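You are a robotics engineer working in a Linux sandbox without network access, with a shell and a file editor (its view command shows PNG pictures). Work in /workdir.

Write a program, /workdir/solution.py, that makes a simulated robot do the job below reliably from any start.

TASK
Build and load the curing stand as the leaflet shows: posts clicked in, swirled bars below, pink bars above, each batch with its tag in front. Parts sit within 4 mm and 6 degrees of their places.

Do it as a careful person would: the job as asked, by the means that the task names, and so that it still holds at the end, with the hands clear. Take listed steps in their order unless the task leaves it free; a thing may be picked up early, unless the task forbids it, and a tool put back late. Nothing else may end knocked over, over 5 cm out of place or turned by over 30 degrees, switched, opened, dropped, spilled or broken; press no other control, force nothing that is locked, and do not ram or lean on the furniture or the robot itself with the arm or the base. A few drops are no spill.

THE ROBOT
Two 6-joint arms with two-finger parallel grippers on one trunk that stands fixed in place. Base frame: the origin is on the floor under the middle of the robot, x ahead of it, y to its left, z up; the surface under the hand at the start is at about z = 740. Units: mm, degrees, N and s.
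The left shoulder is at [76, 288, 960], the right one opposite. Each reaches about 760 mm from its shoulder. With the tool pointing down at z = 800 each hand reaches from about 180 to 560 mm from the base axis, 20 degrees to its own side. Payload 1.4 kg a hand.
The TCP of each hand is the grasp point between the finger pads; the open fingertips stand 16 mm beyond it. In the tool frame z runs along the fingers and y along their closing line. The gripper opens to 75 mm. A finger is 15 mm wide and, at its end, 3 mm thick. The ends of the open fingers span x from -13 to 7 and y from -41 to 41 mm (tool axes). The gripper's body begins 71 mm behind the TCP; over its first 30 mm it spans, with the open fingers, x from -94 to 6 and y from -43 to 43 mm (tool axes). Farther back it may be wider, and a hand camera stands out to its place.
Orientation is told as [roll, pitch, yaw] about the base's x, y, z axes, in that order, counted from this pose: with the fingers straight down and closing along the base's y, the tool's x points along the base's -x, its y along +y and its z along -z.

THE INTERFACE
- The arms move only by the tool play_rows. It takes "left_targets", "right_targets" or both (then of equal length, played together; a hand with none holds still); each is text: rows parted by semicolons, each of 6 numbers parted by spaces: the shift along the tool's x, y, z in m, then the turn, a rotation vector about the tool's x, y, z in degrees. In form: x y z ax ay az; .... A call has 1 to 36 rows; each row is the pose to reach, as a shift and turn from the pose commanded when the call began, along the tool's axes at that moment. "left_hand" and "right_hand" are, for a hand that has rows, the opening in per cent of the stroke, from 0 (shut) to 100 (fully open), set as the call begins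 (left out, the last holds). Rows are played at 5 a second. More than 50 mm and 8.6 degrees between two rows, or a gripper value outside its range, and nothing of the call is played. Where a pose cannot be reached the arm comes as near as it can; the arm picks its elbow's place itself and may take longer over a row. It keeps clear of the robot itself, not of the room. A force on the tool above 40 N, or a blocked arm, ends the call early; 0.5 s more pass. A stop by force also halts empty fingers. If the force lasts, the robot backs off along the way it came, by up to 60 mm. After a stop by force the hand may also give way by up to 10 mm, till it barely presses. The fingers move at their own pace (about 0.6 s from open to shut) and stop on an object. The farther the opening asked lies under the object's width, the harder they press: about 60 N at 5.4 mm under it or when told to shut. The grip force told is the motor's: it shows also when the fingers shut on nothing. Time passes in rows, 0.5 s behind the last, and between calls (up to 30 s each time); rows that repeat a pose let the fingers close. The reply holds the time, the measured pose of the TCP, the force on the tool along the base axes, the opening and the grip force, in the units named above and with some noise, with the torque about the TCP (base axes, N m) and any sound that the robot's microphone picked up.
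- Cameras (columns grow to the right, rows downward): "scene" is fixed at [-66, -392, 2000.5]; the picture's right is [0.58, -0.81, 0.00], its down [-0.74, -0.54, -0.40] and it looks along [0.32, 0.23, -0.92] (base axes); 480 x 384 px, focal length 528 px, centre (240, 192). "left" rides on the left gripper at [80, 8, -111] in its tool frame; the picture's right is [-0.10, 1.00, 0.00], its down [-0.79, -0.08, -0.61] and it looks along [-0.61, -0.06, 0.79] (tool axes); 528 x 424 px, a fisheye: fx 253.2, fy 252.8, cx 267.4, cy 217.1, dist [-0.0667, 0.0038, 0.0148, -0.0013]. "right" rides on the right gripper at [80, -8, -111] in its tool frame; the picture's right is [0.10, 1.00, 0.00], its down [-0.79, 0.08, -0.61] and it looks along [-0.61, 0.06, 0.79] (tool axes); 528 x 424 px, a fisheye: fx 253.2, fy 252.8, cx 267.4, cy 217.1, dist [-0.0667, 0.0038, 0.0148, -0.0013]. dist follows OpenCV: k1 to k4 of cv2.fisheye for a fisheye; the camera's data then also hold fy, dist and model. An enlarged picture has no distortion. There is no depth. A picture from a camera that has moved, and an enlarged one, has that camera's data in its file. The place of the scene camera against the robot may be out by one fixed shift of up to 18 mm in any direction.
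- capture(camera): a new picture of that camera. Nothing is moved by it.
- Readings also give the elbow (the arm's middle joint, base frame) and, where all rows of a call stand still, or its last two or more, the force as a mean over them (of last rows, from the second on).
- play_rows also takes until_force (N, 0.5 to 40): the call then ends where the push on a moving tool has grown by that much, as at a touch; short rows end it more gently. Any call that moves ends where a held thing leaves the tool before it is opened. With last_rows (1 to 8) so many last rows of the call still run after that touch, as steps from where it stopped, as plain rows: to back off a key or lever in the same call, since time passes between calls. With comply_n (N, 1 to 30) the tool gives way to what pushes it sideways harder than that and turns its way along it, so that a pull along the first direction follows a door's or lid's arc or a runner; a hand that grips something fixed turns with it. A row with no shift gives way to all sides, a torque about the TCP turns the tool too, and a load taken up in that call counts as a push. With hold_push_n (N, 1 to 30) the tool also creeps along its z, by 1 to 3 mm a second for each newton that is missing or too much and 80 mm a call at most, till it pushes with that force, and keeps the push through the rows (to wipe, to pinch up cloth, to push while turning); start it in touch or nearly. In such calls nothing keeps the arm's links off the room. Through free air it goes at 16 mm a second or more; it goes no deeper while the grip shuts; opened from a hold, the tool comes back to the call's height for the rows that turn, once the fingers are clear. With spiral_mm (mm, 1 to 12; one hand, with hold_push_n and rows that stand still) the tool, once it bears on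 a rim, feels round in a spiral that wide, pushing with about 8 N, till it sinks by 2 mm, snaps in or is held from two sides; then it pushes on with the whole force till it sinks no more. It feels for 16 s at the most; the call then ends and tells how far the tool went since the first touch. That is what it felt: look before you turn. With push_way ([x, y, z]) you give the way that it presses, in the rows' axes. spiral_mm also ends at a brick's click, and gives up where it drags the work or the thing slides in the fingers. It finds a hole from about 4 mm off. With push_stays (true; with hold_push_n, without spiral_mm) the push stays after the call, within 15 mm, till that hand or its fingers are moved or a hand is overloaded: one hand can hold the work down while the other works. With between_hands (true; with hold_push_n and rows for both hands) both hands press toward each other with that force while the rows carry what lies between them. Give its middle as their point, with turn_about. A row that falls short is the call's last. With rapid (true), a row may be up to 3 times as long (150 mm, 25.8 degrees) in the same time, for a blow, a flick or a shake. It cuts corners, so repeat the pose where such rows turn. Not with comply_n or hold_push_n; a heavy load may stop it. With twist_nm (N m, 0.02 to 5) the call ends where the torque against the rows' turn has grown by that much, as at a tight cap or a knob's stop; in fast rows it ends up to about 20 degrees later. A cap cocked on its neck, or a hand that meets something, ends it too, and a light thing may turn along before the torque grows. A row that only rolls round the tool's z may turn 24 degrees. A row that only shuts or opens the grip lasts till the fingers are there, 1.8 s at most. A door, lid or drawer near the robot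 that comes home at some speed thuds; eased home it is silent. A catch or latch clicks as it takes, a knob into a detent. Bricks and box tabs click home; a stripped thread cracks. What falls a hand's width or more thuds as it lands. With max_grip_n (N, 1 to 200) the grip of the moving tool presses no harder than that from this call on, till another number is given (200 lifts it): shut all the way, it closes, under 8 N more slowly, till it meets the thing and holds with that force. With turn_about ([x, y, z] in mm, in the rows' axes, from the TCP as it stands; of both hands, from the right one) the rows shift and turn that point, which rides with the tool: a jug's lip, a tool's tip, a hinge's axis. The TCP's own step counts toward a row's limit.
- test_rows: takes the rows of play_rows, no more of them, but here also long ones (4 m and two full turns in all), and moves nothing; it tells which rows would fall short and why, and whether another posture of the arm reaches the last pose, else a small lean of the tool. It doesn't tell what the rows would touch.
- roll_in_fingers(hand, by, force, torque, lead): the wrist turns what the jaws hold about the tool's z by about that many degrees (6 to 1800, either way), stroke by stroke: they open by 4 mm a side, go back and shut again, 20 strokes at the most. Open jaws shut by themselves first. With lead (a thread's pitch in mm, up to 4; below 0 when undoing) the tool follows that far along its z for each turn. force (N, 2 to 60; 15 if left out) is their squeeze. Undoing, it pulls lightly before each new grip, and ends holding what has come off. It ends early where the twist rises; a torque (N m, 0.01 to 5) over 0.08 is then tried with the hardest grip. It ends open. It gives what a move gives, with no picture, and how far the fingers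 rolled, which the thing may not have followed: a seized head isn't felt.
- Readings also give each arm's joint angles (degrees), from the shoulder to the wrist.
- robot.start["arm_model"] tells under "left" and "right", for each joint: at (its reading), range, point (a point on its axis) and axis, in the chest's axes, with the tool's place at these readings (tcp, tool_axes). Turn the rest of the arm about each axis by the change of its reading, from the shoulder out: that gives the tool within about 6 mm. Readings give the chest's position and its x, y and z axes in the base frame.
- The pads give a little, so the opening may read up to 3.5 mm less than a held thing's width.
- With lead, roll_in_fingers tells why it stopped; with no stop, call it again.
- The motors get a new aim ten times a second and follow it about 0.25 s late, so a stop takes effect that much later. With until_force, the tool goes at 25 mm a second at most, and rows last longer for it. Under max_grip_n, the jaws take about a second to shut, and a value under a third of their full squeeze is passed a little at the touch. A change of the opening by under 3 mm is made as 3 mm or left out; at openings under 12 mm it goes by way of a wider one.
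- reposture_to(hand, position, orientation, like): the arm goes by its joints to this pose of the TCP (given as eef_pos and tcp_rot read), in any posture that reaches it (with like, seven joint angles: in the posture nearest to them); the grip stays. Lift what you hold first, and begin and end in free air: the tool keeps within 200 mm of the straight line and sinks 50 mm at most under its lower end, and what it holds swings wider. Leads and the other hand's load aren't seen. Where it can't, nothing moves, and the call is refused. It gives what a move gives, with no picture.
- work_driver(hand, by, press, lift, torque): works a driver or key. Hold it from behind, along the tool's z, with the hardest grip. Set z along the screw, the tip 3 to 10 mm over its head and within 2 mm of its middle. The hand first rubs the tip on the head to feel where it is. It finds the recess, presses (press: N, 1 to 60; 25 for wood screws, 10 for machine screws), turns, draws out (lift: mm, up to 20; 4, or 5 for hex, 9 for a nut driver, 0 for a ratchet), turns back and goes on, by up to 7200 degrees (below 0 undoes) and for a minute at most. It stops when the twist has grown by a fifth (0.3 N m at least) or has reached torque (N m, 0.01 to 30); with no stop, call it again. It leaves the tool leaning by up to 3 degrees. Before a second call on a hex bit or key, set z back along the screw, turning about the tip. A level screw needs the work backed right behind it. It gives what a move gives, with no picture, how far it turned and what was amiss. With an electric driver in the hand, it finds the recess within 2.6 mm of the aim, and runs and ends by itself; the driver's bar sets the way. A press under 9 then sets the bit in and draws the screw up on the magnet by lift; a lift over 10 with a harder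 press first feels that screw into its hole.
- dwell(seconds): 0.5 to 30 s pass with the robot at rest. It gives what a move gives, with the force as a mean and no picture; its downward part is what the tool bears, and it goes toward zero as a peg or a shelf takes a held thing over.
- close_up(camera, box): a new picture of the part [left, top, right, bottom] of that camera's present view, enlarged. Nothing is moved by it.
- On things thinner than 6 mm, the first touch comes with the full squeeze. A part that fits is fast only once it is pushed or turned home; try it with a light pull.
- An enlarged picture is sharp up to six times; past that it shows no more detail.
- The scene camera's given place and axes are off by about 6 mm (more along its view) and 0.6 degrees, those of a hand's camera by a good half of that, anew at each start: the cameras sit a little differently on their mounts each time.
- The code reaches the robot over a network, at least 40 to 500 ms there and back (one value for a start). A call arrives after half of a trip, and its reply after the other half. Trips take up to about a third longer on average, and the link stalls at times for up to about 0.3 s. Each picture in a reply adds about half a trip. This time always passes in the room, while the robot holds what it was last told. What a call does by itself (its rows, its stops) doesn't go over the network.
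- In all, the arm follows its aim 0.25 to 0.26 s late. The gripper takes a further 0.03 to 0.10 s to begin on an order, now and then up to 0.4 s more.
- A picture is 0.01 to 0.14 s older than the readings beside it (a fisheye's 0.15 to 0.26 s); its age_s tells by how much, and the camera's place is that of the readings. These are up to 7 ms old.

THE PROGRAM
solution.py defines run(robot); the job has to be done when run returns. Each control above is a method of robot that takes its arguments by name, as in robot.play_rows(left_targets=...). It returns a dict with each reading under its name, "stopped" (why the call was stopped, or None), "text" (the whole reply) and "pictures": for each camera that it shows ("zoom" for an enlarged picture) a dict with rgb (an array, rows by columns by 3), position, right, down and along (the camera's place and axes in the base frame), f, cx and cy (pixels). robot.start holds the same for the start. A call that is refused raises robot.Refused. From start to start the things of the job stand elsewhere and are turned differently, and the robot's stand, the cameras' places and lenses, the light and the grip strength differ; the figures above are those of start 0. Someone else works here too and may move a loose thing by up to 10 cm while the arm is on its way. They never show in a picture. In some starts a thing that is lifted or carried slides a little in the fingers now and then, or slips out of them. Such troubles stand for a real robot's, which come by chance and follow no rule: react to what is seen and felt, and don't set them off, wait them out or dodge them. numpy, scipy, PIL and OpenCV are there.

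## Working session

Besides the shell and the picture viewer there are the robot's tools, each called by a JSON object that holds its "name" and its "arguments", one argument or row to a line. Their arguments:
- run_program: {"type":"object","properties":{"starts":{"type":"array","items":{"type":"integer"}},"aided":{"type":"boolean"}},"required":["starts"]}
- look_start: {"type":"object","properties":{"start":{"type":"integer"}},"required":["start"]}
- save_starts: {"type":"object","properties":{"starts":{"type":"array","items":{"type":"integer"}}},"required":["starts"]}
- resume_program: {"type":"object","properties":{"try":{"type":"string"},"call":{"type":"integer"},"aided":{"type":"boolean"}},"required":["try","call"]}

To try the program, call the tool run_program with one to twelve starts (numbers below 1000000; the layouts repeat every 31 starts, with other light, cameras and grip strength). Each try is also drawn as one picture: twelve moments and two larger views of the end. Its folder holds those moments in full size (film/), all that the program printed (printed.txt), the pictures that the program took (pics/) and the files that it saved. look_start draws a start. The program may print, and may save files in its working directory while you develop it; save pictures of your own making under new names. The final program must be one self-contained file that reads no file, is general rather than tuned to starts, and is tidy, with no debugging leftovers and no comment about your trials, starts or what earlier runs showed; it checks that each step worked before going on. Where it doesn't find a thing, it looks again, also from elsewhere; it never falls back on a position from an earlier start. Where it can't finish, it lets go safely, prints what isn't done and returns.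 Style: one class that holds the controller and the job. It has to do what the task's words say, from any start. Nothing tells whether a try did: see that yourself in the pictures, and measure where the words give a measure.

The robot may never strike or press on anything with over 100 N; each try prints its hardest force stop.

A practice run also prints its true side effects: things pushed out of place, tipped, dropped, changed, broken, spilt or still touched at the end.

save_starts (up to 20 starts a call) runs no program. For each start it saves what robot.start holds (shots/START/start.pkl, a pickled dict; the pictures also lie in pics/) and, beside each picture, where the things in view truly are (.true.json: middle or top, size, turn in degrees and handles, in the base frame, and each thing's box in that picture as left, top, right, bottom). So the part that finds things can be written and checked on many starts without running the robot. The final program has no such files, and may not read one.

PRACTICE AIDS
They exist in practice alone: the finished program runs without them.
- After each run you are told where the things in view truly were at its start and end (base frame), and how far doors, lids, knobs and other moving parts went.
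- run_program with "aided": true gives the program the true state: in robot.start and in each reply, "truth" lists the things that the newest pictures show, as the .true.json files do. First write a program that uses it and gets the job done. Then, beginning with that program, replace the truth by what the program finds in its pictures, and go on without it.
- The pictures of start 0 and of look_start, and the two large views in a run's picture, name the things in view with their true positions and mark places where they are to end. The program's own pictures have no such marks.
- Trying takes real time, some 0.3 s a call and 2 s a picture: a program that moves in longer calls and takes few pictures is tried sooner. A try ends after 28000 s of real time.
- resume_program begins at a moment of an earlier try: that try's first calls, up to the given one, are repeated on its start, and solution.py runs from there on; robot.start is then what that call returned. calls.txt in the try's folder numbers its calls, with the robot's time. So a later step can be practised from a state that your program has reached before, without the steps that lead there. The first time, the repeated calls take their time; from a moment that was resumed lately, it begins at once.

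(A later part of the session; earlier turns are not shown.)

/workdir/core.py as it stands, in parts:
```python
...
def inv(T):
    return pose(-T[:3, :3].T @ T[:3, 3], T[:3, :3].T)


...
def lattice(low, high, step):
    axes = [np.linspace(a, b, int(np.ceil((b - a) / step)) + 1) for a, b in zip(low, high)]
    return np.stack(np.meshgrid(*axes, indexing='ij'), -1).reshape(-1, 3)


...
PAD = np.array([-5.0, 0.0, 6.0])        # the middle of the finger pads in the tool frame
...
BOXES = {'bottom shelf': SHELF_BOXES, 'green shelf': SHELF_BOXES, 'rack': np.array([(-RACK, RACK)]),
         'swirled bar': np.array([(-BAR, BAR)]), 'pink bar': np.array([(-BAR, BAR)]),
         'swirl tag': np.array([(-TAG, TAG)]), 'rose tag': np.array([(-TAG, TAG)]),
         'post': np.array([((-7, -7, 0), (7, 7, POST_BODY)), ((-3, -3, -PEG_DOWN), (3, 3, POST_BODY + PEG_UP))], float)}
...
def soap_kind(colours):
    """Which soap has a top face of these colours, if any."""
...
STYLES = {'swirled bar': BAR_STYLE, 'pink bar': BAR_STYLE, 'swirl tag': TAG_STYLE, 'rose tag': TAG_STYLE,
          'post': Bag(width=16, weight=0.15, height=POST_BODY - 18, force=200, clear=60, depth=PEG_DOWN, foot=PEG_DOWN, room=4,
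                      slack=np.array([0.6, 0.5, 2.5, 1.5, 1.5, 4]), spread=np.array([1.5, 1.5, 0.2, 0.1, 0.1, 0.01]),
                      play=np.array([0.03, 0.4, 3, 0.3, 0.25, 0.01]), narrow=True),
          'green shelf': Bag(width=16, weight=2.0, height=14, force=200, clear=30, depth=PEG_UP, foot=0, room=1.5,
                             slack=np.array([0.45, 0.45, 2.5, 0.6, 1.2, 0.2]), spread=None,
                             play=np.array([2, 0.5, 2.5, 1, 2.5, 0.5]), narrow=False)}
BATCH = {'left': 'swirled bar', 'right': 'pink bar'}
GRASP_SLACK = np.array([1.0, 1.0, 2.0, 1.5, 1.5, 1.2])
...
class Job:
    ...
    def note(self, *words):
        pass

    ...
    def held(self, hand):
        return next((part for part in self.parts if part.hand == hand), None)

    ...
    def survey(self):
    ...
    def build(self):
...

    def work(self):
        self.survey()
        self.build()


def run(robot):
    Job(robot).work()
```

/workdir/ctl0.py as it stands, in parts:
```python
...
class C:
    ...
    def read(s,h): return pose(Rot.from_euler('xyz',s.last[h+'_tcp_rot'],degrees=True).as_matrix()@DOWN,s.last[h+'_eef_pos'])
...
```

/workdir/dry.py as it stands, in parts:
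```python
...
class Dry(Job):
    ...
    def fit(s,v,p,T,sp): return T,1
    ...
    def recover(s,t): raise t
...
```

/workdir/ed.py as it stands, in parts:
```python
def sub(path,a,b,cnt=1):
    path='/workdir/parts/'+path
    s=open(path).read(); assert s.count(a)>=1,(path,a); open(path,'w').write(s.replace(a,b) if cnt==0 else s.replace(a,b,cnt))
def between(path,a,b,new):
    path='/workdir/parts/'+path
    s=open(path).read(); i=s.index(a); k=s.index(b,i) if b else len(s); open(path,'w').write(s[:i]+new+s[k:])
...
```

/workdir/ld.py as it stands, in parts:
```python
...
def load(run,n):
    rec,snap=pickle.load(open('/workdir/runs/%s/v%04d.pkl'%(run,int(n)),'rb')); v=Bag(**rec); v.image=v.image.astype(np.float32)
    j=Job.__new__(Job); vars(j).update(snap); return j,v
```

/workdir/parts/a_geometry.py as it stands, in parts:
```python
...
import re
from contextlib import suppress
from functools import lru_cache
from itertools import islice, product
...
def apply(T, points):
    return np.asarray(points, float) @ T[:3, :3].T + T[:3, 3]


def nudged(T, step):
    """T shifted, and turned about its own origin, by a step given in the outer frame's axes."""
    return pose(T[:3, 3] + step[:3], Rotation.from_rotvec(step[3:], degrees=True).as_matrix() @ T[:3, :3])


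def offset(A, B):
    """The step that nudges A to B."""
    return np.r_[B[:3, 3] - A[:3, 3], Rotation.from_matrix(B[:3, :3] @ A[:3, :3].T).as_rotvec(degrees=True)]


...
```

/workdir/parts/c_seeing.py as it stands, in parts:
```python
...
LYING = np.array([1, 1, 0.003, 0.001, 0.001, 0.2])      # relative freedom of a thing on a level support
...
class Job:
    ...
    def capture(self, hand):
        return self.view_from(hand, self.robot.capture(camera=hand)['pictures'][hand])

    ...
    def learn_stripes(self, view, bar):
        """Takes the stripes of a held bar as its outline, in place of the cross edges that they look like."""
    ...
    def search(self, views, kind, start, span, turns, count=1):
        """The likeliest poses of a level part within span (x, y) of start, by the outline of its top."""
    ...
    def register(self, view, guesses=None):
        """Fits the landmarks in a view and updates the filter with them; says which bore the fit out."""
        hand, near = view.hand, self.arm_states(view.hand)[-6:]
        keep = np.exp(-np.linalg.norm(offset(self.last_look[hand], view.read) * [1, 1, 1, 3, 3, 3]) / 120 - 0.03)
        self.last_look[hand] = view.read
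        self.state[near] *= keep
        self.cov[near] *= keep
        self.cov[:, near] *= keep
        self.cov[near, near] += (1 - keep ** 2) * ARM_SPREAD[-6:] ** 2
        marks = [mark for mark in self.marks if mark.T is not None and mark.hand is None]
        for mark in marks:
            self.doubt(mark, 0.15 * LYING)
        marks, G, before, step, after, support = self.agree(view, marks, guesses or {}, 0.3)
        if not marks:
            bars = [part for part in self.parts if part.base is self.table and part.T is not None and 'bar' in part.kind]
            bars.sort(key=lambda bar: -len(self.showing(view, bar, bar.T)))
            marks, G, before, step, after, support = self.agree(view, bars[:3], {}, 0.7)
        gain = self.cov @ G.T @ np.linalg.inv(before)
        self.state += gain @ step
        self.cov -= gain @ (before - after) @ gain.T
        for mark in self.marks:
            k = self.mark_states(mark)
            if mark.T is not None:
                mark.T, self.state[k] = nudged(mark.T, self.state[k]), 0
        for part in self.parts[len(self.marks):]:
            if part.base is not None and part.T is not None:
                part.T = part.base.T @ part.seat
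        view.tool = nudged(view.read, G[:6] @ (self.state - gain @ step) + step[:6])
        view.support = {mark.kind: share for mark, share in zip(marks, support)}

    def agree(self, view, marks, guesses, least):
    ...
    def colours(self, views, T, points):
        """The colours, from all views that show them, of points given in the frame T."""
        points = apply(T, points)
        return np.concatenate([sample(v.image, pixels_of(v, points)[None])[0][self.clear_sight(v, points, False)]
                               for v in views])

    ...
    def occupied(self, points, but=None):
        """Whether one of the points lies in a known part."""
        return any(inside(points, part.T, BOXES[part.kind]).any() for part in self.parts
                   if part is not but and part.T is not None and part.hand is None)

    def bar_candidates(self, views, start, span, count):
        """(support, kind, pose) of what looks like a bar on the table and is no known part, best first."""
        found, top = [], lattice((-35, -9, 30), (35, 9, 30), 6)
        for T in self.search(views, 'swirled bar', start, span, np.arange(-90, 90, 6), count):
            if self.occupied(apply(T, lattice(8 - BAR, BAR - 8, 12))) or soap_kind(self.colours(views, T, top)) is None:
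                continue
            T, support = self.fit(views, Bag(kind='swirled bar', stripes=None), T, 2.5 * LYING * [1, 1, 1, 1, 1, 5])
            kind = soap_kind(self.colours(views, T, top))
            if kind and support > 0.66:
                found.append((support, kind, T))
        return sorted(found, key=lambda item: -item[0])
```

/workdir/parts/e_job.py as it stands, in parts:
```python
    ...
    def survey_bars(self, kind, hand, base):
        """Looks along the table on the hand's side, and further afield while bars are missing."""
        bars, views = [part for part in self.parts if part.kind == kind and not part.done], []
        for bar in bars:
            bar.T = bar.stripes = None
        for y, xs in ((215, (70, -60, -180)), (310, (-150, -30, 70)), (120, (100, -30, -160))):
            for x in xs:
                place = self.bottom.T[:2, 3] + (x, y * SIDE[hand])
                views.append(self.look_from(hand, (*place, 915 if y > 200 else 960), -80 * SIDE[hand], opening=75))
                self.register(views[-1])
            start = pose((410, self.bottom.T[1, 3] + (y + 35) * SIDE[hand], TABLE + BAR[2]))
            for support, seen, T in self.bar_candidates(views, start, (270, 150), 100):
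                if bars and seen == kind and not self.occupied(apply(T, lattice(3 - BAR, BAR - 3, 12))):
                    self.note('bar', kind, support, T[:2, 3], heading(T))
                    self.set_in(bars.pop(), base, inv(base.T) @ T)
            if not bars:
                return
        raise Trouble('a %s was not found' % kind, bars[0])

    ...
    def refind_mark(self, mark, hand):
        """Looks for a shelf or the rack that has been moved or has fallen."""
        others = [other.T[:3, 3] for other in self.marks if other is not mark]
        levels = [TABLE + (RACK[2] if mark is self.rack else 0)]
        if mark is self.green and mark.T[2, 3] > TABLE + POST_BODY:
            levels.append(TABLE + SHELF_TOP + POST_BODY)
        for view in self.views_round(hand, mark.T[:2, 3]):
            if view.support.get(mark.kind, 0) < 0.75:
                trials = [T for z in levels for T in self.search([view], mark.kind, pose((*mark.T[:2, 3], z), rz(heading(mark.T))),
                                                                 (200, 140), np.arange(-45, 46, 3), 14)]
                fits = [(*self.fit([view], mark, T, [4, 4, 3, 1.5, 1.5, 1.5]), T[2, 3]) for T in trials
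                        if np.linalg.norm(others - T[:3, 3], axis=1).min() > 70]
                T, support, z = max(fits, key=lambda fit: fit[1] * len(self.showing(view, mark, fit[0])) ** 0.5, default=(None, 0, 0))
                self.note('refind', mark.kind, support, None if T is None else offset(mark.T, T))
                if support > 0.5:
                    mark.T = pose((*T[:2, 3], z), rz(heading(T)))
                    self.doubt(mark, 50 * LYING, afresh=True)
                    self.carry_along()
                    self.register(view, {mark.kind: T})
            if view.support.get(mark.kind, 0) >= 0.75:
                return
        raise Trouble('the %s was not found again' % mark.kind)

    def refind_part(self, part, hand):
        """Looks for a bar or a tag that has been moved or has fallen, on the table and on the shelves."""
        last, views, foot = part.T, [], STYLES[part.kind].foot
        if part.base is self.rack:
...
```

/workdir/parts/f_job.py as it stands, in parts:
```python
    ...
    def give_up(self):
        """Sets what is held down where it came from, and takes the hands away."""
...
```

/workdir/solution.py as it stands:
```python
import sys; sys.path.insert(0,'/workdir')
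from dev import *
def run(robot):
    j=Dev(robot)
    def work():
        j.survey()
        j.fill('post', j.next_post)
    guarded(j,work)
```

```bash
cd /workdir; cat dev.py whole.py dry.py dry.sh ed.py build.sh ld.py lg.sh st.py
```

```text
"""development wrapper: logs, overlays, checkpoints"""
import pickle,glob,time,os,traceback
import numpy as np
np.set_printoptions(precision=2,suppress=True,linewidth=220)
import core
from core import *
LOG=open('log.txt','w')
class Proxy:
    def __init__(s,r): s._r=r; s.n=0; s.start=r.start; s.Refused=r.Refused; s.truth=None
    def __getattr__(s,k):
        f=getattr(s._r,k)
        def g(**kw):
            s.n+=1; r=f(**kw)
            if 'truth' in r: s.truth=r['truth']
            return r
        return g
def fmt(x):
    if isinstance(x,dict): return ' '.join(f'{k[0]}{fmt(v)}' for k,v in x.items())
    if isinstance(x,(float,np.floating)): return '%.2f'%x
    if isinstance(x,(np.ndarray,list,tuple)):
        try: return '['+' '.join('%.1f'%v if abs(v)>=3 else '%.2f'%v for v in np.ravel(x))+']'
        except Exception: return str(x)
    return str(x)
def draw(j,v,sc=2,extra=()):
    im=np.clip(v.image[:,:,::-1],0,255).astype(np.uint8); im=cv2.resize(im,None,fx=sc,fy=sc,interpolation=cv2.INTER_CUBIC)
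    for p,T in [(p,j.pose_in(v,p)) for p in j.parts if p.T is not None]+list(extra):
        rows=j.showing(v,p,T)
        if not len(rows): continue
        w=borne_out(j.scan(v,rows,T,2)[0])
        for u,ww in zip(pixels_of(v,apply(T,rows[:,:3])),w):
            x,y=((u+.5)*sc).astype(int); im[max(y-1,0):y+1,max(x-1,0):x+1]=(255,0,0) if ww>.4 else (0,0,255)
    return im
class Dev(Job):
    def __init__(s,robot):
        s.pend=None; s.rec=[]
        super().__init__(Proxy(robot))
    def note(s,*w): print(s.robot.n,'%.0f'%s.reply['t'],*[fmt(x) for x in w],file=LOG,flush=True)
    def flush(s):
        if s.pend is not None:
            v,n=s.pend; s.pend=None
            cv2.imwrite('o%04d.jpg'%n,draw(s,v))
            rec=dict(vars(v)); rec['lens']={k:x for k,x in v.lens.items() if k!='rgb'}; rec['image']=np.clip(v.image,0,255).astype(np.uint8)
            pickle.dump((rec,s.snapshot()),open('v%04d.pkl'%n,'wb'))
    def view_from(s,h,pic):
        s.flush(); v=super().view_from(h,pic); s.pend=(v,s.robot.n); return v
    def play(s,*a,**k):
        s.flush(); return super().play(*a,**k)
    def register(s,v,g=None):
        pre=s.true_pose(v.hand,v.read); super().register(v,g); s.note('look',v.hand,v.tool[:3,3],'jump',offset(pre,v.tool),v.support)
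    def snapshot(s):
        d={k:v for k,v in vars(s).items() if k not in('robot','pend','rec')}; d['reply']={k:v for k,v in s.reply.items() if k!='pictures'}; return d
    def checkpoint(s,name):
        s.flush(); pickle.dump(s.snapshot(),open('ck%04d_%s.pkl'%(s.robot.n,name),'wb')); s.note('CHECKPOINT',name)
    @classmethod
    def restore(cls,robot,path):
        s=cls.__new__(cls); vars(s).update(pickle.load(open(path,'rb'))); s.pend=None; s.robot=Proxy(robot); s.defaults(); s.robot.n=int(os.path.basename(path)[2:6]); return s
    def zoomed(s,v,part,T,base,under):
        im=np.clip(v.image[:,:,::-1],0,255).astype(np.uint8).copy()
        for p,X in ((part,T),(base,under)):
            rows=s.showing(v,p,X)
            if len(rows):
                for u,w in zip(pixels_of(v,apply(X,rows[:,:3])),borne_out(s.scan(v,rows,X,2)[0])): im[int(u[1]+.5),int(u[0]+.5)]=(255,255,0) if w>.4 else (0,0,255)
        cv2.imwrite('z%04d.png'%s.robot.n,im)
        rec=dict(vars(v)); rec['lens']={k:x for k,x in v.lens.items() if k!='rgb'}; rec['image']=np.clip(v.image,0,255).astype(np.uint8); rec['partT']=T; rec['under']=under
        pickle.dump((rec,s.snapshot()),open('v%04d.pkl'%s.robot.n,'wb'))
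    def pulsed(s,h,q,step,pulse): s.note('  pulse',step,s.angles(h)-q)
    def defaults(s):
        for k,v in dict(aim_doubt={hand: 4*LOST_AIM for hand in SIDE},stickiness={hand: np.array([0.15, 0.05, 0, 0, 0, 0]) for hand in SIDE}).items():
            if not hasattr(s,k): setattr(s,k,v)
def guarded(j,f):
    try: f()
    except Exception: traceback.print_exc(file=LOG); LOG.flush(); print(traceback.format_exc().split('\n')[-2][-150:])
    j.flush(); j.checkpoint('end')
import sys; sys.path.insert(0,'/workdir')
from dev import *
def run(robot):
    j=Dev(robot); guarded(j,j.work)
"""kinematic dry run: no vision, perfect arm"""
from off import *
import sys
class Dry(Job):
    def __init__(s,lay,verbose=True):
        st=pickle.load(open('/workdir/shots/0/start.pkl','rb')); super().__init__(Bag(start=st)); s.log=[]; s.verbose=verbose
        for h in SIDE: setread(s,h,REST[h]); s.reply[h+'_grip_force']=0
        s.reply['text']='click'
        s.bottom.T,s.green.T,s.rack.T=lay['bottom'],lay['green'],lay['rack']
        for y in RACK_POSTS: s.set_in(s.new_part('post'),s.rack,pose((0,y,RACK[2]-2)))
        for k,T in lay['bars']: s.set_in(s.new_part(k),s.table,T)
        for k,y in (('swirl tag',135),('rose tag',-135)): s.set_in(s.new_part(k),s.rack,pose((0,y,15)))
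        s.fence()
    def note(s,*w):
        if w[0]=='plan': s.log.append('%s%d%s t%.0f%s%s%s'%(w[1][:2],w[2],w[3][0].upper(),w[8],' l%d'%w[10] if w[10] else '','@%d,%d,%d'%tuple(np.round(w[12])) if abs(w[12][:2]).max()>1 or w[1].endswith('bar') and w[12][2]>14 else '','!!' if w[-1]<2 else '!' if w[-1]<3 else '~' if w[-1]<8 else ''))
    def glide(s,h,Ts,pace=0,opening=None,by_joints=False):
        setread(s,h,Ts[-1],opening or s.opening(h)); return True
    def trim(s,h,T,*a,**k): s.glide(h,[T])
    def angles(s,h): return joints(h,s.reading(h))
    def swing(s,h,z): return s.glide(h,[raised(s.true_pose(h),z)])
    def press(s,*a): return True
    def set_fingers(s,h,o,f=None): s.reply[h+'_opening']=o or STYLES[s.cur.kind].width
    def take(s,plan): s.cur=plan.part; super().take(plan)
    def look(s,h): return Bag(tool=s.true_pose(h))
    def follow(s,*a): return True
    def check_grip(s,*a): pass
    def fit(s,v,p,T,sp): return T,1
    def put(s,part,base,seat):
        s.travel(part.hand,raised(s.hover(part,base.T@(seat if base is s.table else s.mouth(part.kind,seat))),6)); s.glide(part.hand,[base.T@seat@inv(part.grip)])
    def stand(s,part,seat): s.put(part,s.table,seat)
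    def recover(s,t): raise t
def layout(n,shift=(0,0)):
    t=all_truth(n); L={'bars':[]}; S=np.r_[shift,0]
    for x in t:
        T=pose(np.array(x['centre'])+S,rz(x['yaw']+90))
        if 'shelf' in x['name']: L['bottom' if 'bottom' in x['name'] else 'green']=T@pose((8.5,0,-8))
        elif 'bar' in x['name']: L['bars'].append(('swirled bar' if 'swirl' in x['name'] else 'pink bar',T@pose(R=rz(90))))
    tags=[x for x in t if 'tag' in x['name']]
    L['rack']=pose(np.mean([x['centre'] for x in tags],0)-[0,0,15]+S,rz(tags[0]['yaw']+90))
    return L
if __name__=='__main__':
    for n in map(int,sys.argv[1:]):
        j=Dry(layout(n)); t=time.time()
        try: j.build(); r='OK'
        except Trouble as e: r='FAIL %s (%s)'%(e,[f.name for f in __import__('traceback').extract_tb(e.__traceback__)][2:])
        print(n,r,'%.0fs'%(time.time()-t),' | '.join(j.log),flush=True)
export OMP_NUM_THREADS=1 OPENBLAS_NUM_THREADS=1; (timeout 500 python3 dry.py 0 1 2 3 4 > /tmp/d1.txt 2>&1 &  timeout 500 python3 dry.py 5 6 7 8 9 > /tmp/d2.txt 2>&1; wait); cat /tmp/d1.txt /tmp/d2.txt | sed 's/ | / /g; s/ t/t/g; s/ l/l/g'
def sub(path,a,b,cnt=1):
    path='/workdir/parts/'+path
    s=open(path).read(); assert s.count(a)>=1,(path,a); open(path,'w').write(s.replace(a,b) if cnt==0 else s.replace(a,b,cnt))
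def between(path,a,b,new):
    path='/workdir/parts/'+path
    s=open(path).read(); i=s.index(a); k=s.index(b,i) if b else len(s); open(path,'w').write(s[:i]+new+s[k:])
A,B,C,D,E,F='a_geometry.py b_models.py c_seeing.py d_moving.py e_job.py f_job.py'.split()
cat /workdir/parts/*.py > /workdir/core.py
import sys,pickle; sys.path.insert(0,'/workdir')
import numpy as np,cv2,core
from core import *
np.set_printoptions(precision=2,suppress=True,linewidth=200)
def load(run,n):
    rec,snap=pickle.load(open('/workdir/runs/%s/v%04d.pkl'%(run,int(n)),'rb')); v=Bag(**rec); v.image=v.image.astype(np.float32)
    j=Job.__new__(Job); vars(j).update(snap); return j,v
#!/bin/sh
# lg.sh run [from] [to] : compact log
awk -v a=${2:-0} -v b=${3:-99999} '($1~/^[0-9]+$/) && $1>=a && $1<=b' $1/log.txt | grep -v -E "${X:- glide | pulse | look |CHECKPOINT}" | sed -e 's/\([ [-]\)0\.\([0-9]\)/\1.\2/g' | cut -c1-${W:-200}
"""one line per transfer; -k regex filters on the part"""
import sys,re,os
K=os.environ.get('K','.')
for run in sys.argv[1:]:
    print(run); cur=None
    def out():
        if cur and (re.search(K,cur['what']) or cur['x']): print(' %s %s t%d L%d p%d | in %s | dn %s%s | res %s %s'%(cur['n'],cur['what'],cur['t1']-cur['t0'],cur['looks'],cur['p'],' '.join(cur['in']),' '.join(cur['down']),cur['press'],cur['res'],' '.join(cur['x'])))
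    for l in open(run+'/log.txt'):
        w=l.split()
        if len(w)<3 or not w[0].isdigit(): continue
        v=[[float(x) for x in m.split()] for m in re.findall(r'\[([-\d. ]+)\]',l)]
        if w[2]=='plan':
            out(); i=w.index('turn'); cur=dict(n=w[0],what='%s%s%s t%.0f'%(w[3][:4]+(w[4][0] if not w[4].isdigit() else ''),w[i-2],w[i-1][0].upper(),float(w[i+4])),t0=int(w[1]),t1=0,looks=0,p=0,res='',x=[],down=[],press=''); cur['in']=[]
        if not cur:
            if w[2]=='TROUBLE': print(' ',l.strip())
            continue
        cur['t1']=int(w[1])
        if w[2]=='look': cur['looks']+=1
        if w[2]=='pulse': cur['p']+=1
        if w[2]=='in': cur['in'].append('%.1f,%.1f,%.0f'%tuple(v[1][:3]))
        if w[2]=='down': cur['down'].append('%.0f'%v[0][2])
        if w[2]=='press' and w[-1]=='True': cur['press']+=' snap%s'%w[3]
        if w[2]=='result': cur['res']='%.0f,%.0f,%.0f %s'%(*v[0][:3],w[-1])
        if w[2] in('STOP','SHORT','TROUBLE') and 'snap' not in l: cur['x'].append(' '.join(w[2:11]) if w[2]!='SHORT' else w[2])
    out()
```

```bash
cd /workdir; cat > /tmp/e5.py <<'EOF'
import sys; sys.path.insert(0,'/workdir')
from ed import *
between(C,"    def bar_candidates(",None,'''    def candidates(self, views, kind, start, span, spread):
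        """(support, kind, pose) of what is shaped like a bar or a tag near start and is no known part, best first."""
        half, found = BOXES[kind][0, 1], []
        body, top = lattice((8 - half).clip(None, 0), (half - 8).clip(0), 12), lattice((-35, -9, 30), (35, 9, 30), 6)
        shape = Bag(kind='swirled bar' if 'bar' in kind else kind, stripes=None)

        def looks_like(T):
            return soap_kind(self.colours(views, T, top)) if 'bar' in kind else kind

        for T in self.search(views, shape.kind, start, span, np.arange(-90, 90, 6), 100):
            if not self.occupied(apply(T, body)) and looks_like(T):
                T, support = self.fit(views, shape, T, spread)
                if support > 0.66:
                    found.append((support, looks_like(T), T))
        return sorted(found, key=lambda item: -item[0])
''')
sub(E,"self.bar_candidates(views, start, (270, 150), 100)","self.candidates(views, kind, start, (270, 150), 2.5 * LYING * [1, 1, 1, 1, 1, 5])")
sub(C,"""        for part in self.parts[len(self.marks):]:
            if part.base is not None and part.T is not None:
                part.T = part.base.T @ part.seat
        view.tool = nudged(view.read, G[:6] @ (self.state - gain @ step) + step[:6])
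        view.support = {mark.kind: share for mark, share in zip(marks, support)}
""","""        self.carry_along()
        view.tool = nudged(view.read, G[:6] @ (self.state - gain @ step) + step[:6])
        view.support = {mark.kind: share for mark, share in zip(marks, support)}

    def carry_along(self):
        for part in self.parts[len(self.marks):]:
            if part.base is not None and part.T is not None:
                part.T = part.base.T @ part.seat
""")
EOF
python3 /tmp/e5.py && sh build.sh && python3 - <<'EOF'
import re
s=open('/workdir/dry.py').read()
s=s.replace("    def recover(s,t): raise t","    def recover(s,t): raise RuntimeError('trouble')\n    def capture(s,h): return None\n    def learn_stripes(s,*a): pass")
open('/workdir/dry.py','w').write(s)
EOF
sh dry.sh; ls runs; cat off.py
```

```text
0 OK 6s sw13Rt10l14 sw14Rt10 sw15Rt20 sw16Lt28 sw17Lt20 sw18Lt10 sw19Lt20l-6 ro20Rt20l6 po6Lt29 po3Rt15 po5Rt22 po4Rt15 gr1Rt0 pi7Rt28l-7 pi8Rt10 pi9Rt10 pi10Rt10 pi11Rt10 pi12Rt10 ro20Rt20
1 OK 17s sw13Lt35 sw14Lt20 sw15Lt20 sw16Lt10 sw17Lt10 sw18Lt20 sw19Lt20l-6 ro20Rt30l3~ po6Lt29 po3Rt36 po5Lt29 po4Rt36 gr1Lt15 pi7Lt20 pi8Lt35l14 pi9Rt35 pi10Rt28 pi11Rt20 pi12Rt10l7 ro20Lt20
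2 OK 8s sw13Rt28l14 sw14Lt28 sw15Lt20 sw16Lt10 sw17Lt10 sw18Lt20 sw19Lt20l-6 ro20Rt25l6 po6Lt22 po3Rt15 po5Lt29 po4Rt22 gr1Rt0@0,-48,14~ pi7Lt35l-14! pi8Rt28 pi9Rt20 pi10Rt10 pi11Rt10 pi12Rt10 ro20Lt20
3 OK 10s sw13Rt28 sw14Lt35~ sw15Lt28 sw16Lt20 sw17Lt10 sw18Lt28 sw19Lt25l-6 ro20Rt25l6 po6Lt36 po3Rt29 po5Lt36~ po4Rt36 gr1Rt15~ pi7Lt35l14~ pi8Rt35 pi9Rt28 pi10Rt20 pi11Rt20 pi12Rt20 ro20Lt20
4 OK 10s sw13Lt10l14@0,0,22~ sw14Lt10 sw15Lt10 sw16Lt10 sw17Lt10 sw18Lt10 sw19Lt20l-6 ro20Rt20l6 po6Lt15 po3Rt29 po5Lt22 po4Lt29 gr1Lt0 pi7Lt10l-7 pi8Lt28 pi9Lt20 pi10Rt28 pi11Rt20 pi12Rt10 ro20Rt20
5 OK 10s sw13Rt20l21! sw14Rt20 sw15Lt28 sw16Lt20 sw17Lt10 sw18Lt10 sw19Lt20l-6 ro20Rt20l6 po6Lt29 po3Rt15 po5Lt36 po4Rt15 gr1Rt0 pi7Rt28l-7! pi8Rt20 pi9Rt10 pi10Rt10 pi11Rt10 pi12Rt0l7 ro20Rt20
6 OK 50s sw13Lt20l7 sw14Lt10 sw15Lt10 sw16Lt10 sw17Lt10 sw18Lt20 sw19Lt20l-6 ro20Rt20l6 po6Lt22 po3Rt36 po5Lt29 po4Rt36 gr1Lt0! pi7Rt35l14@-20,0,22! pi7Lt10 pi8Lt20 pi9Lt28 pi10Rt28~ pi11Rt28 pi12Rt20 ro20Rt25
7 OK 6s sw13Rt28l7 sw14Rt10 sw15Lt28 sw16Lt20 sw17Lt10 sw18Lt10 sw19Lt40 ro20Rt20l6 po6Lt29 po3Rt15 po5Lt36 po4Rt22 gr1Rt0 pi7Rt28l-7 pi8Rt20l7 pi9Rt10 pi10Rt10 pi11Rt10 pi12Rt10 ro20Rt20
8 OK 9s sw13Lt20l-14 sw14Lt10 sw15Lt10 sw16Lt10 sw17Lt10 sw18Lt10 sw19Lt20l-6 ro20Rt20l6 po6Lt15 po3Rt29 po5Lt22 po4Rt36 gr1Lt0 pi7Lt28l-7 pi8Lt20 pi9Lt20l14 pi10Rt28 pi11Rt20 pi12Rt10 ro20Rt20
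9 OK 17s sw13Rt10 sw14Rt20 sw15Rt20 sw16Rt35l-7 sw17Lt28 sw18Lt28l7 sw19Lt40 ro20Rt20l6 po6Lt43~ po3Rt22 po5Rt36 po4Rt29 gr1Rt10 pi7Rt28 pi8Rt20 pi9Rt10 pi10Rt10 pi11Rt10 pi12Rt20l-14 ro20Rt20
002_start9
003_start0
004_start2
004_start3
004_start7
005_start2
005_start3
006_start0
007_start0
008_start0
009_start0
010_start0
010_start1
010_start2
010_start3
010_start4
010_start5
010_start6
010_start7
010_start8
010_start9
011_start0
012_start0
013_start0
014_start0
015_start0
016_start0
017_start0
018_start0
019_start0
020_start0
021_start0
022_start0
023_start0
024_start0
024_start1
025_start0
025_start1
025_start2
026_start0
026_start1
026_start2
027_start1
028_start2
029_start2
030_start3
030_start4
030_start5
030_start6
030_start7
030_start8
031_start31
031_start32
031_start33
031_start34
031_start37
031_start38
032_start31
032_start32
032_start33
032_start37
import pickle,json,glob,time
import numpy as np
np.set_printoptions(precision=2,suppress=True,linewidth=200)
exec(''.join(open(f).read() for f in sorted(glob.glob('/workdir/parts/*.py'))))
from mont import mont
def truth(s): return json.load(open(f'/workdir/shots/{s}/pics/000_scene.true.json'))['things']
def setread(j,h,T,op=75):
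    j.reply=dict(j.reply); j.reply[h+'_eef_pos']=T[:3,3]; j.reply[h+'_tcp_rot']=Rotation.from_matrix(T[:3,:3]@DOWN).as_euler('xyz',degrees=True); j.reply[h+'_opening']=op
def load10(s):
    j=Job(Bag(start=pickle.load(open(f'/workdir/shots/{s}/start.pkl','rb'))))
    log,_=pickle.load(open(f'/workdir/runs/010_start{s}/log.pkl','rb')); V=[]
    for e in log:
        setread(j,e['h'],e['read']); V.append(j.view_from(e['h'],e['pic']))
    for h in SIDE: j.calibrate([v for v in V if v.hand==h])
    return j,V
def draw(j,v,extra=(),sc=1,parts=None):
    im=np.clip(v.image[:,:,::-1],0,255).astype(np.uint8); im=cv2.resize(im,None,fx=sc,fy=sc,interpolation=cv2.INTER_CUBIC)
    for p,T in [(p,j.pose_in(v,p)) for p in (j.parts if parts is None else parts) if p.T is not None]+list(extra):
        rows=j.showing(v,p,T)
        if not len(rows): continue
        e,w=nearest_edges(j.scan(v,rows,T,2)[0])
        for u,ww in zip(pixels_of(v,apply(T,rows[:,:3])),w):
            x,y=((u+.5)*sc).astype(int); im[y,x]=(255,0,0) if ww>.4 else (0,0,255)
            if sc>1: im[y-1:y+1,x-1:x+1]=im[y,x]
    return im
def all_truth(s):
    out={}
    for f in glob.glob(f'/workdir/shots/{s}/pics/*.true.json'):
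        for x in json.load(open(f))['things']: out[(x['name'],*x['centre'])]=x
    return sorted(out.values(),key=lambda x:(x['name'],x['centre'][0]))
```

```bash
cd /workdir; cat > t11.py <<'EOF'
from ld import *
def fix(j):
    for p in j.parts:
        if not hasattr(p,'stripes'): p.stripes=None
    j.note=lambda *a: None
def test(run,ref,others):
    j,v=load(run,ref); fix(j); bar=j.held(v.hand); print(run,ref,bar.kind,bar.number)
    g0=bar.grip.copy(); j.learn_stripes(v,bar); st=bar.stripes; print(' stripes',None if st is None else len(st))
    for n in others:
        try: j2,v2=load(run,n)
        except Exception as e: print(n,'missing'); continue
        fix(j2); b=j2.held(v2.hand)
        if b is None or b.number!=bar.number: print(n,'other'); continue
        res=[]
        for s in (None,st):
            b.stripes=s; play=STYLES[b.kind].play
            T,sup=j2.fit([v2],b,v2.tool@g0,play,apply(v2.tool,PAD))
            res.append((offset(g0,inv(v2.tool)@T),sup))
        print(n,'plain',res[0][0],'%.2f'%res[0][1],'| stripes',res[1][0],'%.2f'%res[1][1])
test('031_start34',80,[89,104,116,118,120,160,177])
test('031_start33',239,[241,253,268,219,214,209])
EOF
python3 t11.py
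```

```text
031_start34 80 swirled bar 11
 stripes 119
89 plain [ 4.23 -0.07  5.84 -0.09  1.73  0.03] 0.86 | stripes [-0.04 -0.02  0.05 -0.04 -0.01 -0.04] 0.97
104 plain [-2.39 -0.04 -2.69 -0.03  0.57 -0.09] 0.91 | stripes [-0.03 -0.05  0.04  0.01 -0.01 -0.06] 0.97
116 plain [ 2.44 -0.13  4.33 -0.01 -0.96 -0.04] 0.81 | stripes [-0.11 -0.08  0.15  0.07 -0.05 -0.08] 0.94
118 plain [-3.14 -0.01 -2.02 -0.08  0.4  -0.07] 0.90 | stripes [-0.02 -0.01  0.03  0.04 -0.   -0.04] 0.97
120 plain [-3.11  0.   -1.98  0.03  0.42 -0.13] 0.94 | stripes [-0.03 -0.05  0.05 -0.01 -0.02 -0.06] 0.97
160 plain [-2.63  0.05 -2.64 -0.05  0.1  -0.06] 0.88 | stripes [-0.07  0.01  0.19  0.03 -0.34 -0.03] 0.94
177 plain [-2.37 -0.02 -0.77 -0.22  2.33  0.06] 0.92 | stripes [ 0.81 -0.06  3.95 -0.07 -1.5  -0.05] 0.93
031_start33 239 swirled bar 7
 stripes 115
241 plain [-0.03 -0.03  3.39  0.04 -0.26 -0.11] 0.86 | stripes [-0.11  0.02  0.17 -0.02 -0.01 -0.03] 0.94
253 plain [ 0.37  0.01  3.79 -0.02 -1.53 -0.09] 0.72 | stripes [-0.09  0.06  0.15 -0.   -0.    0.07] 0.92
268 plain [-4.09 -0.09 -3.86 -0.09  1.47 -0.07] 0.90 | stripes [-0.11  0.05  0.2  -0.06 -0.02 -0.02] 0.94
219 plain [ 1.69  0.04  5.77 -0.06  2.71  0.02] 0.82 | stripes [-0.18  0.03  0.22 -0.03 -0.06  0.04] 0.94
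214 plain [-0.88 -0.03  1.58  0.02 -2.03  0.04] 0.90 | stripes [-0.16  0.07  0.21 -0.1  -0.03  0.09] 0.95
209 plain [ 0.85  0.02  5.37  0.11 -2.35 -0.04] 0.71 | stripes [-0.25  0.09  0.34 -0.03 -0.23  0.05] 0.90
```

```bash
cd /workdir; cat > /tmp/e6.py <<'EOF'
import sys; sys.path.insert(0,'/workdir')
from ed import *
between(F,"    def work(self):","def run(robot):",'''    def work(self):
        try:
            self.survey()
            self.build()
        except (Trouble, self.robot.Refused) as trouble:
            self.note('GIVEUP', trouble)
            undone = Counter(PARTS) - Counter(part.kind for part in self.parts if part.done)
            print('Stopped because %s. Not in place: %s.' % (trouble, ', '.join('%s (%d)' % item for item in undone.items()) or 'nothing'))
            with suppress(Trouble, self.robot.Refused):
                self.give_up()
        else:
            print('The stand is built and loaded.')


''')
sub(A,"from contextlib import suppress\n","from collections import Counter\nfrom contextlib import suppress\n")
sub(C,"BATCH = {","PARTS = {'swirled bar': 6, 'swirl tag': 1, 'post': 4, 'green shelf': 1, 'pink bar': 6, 'rose tag': 1}\nBATCH = {")
EOF
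python3 /tmp/e6.py; sh build.sh; python3 -c "import core"; cp whole.py solution.py; cp core.py core_run033.py
```

```text
(no output)
```

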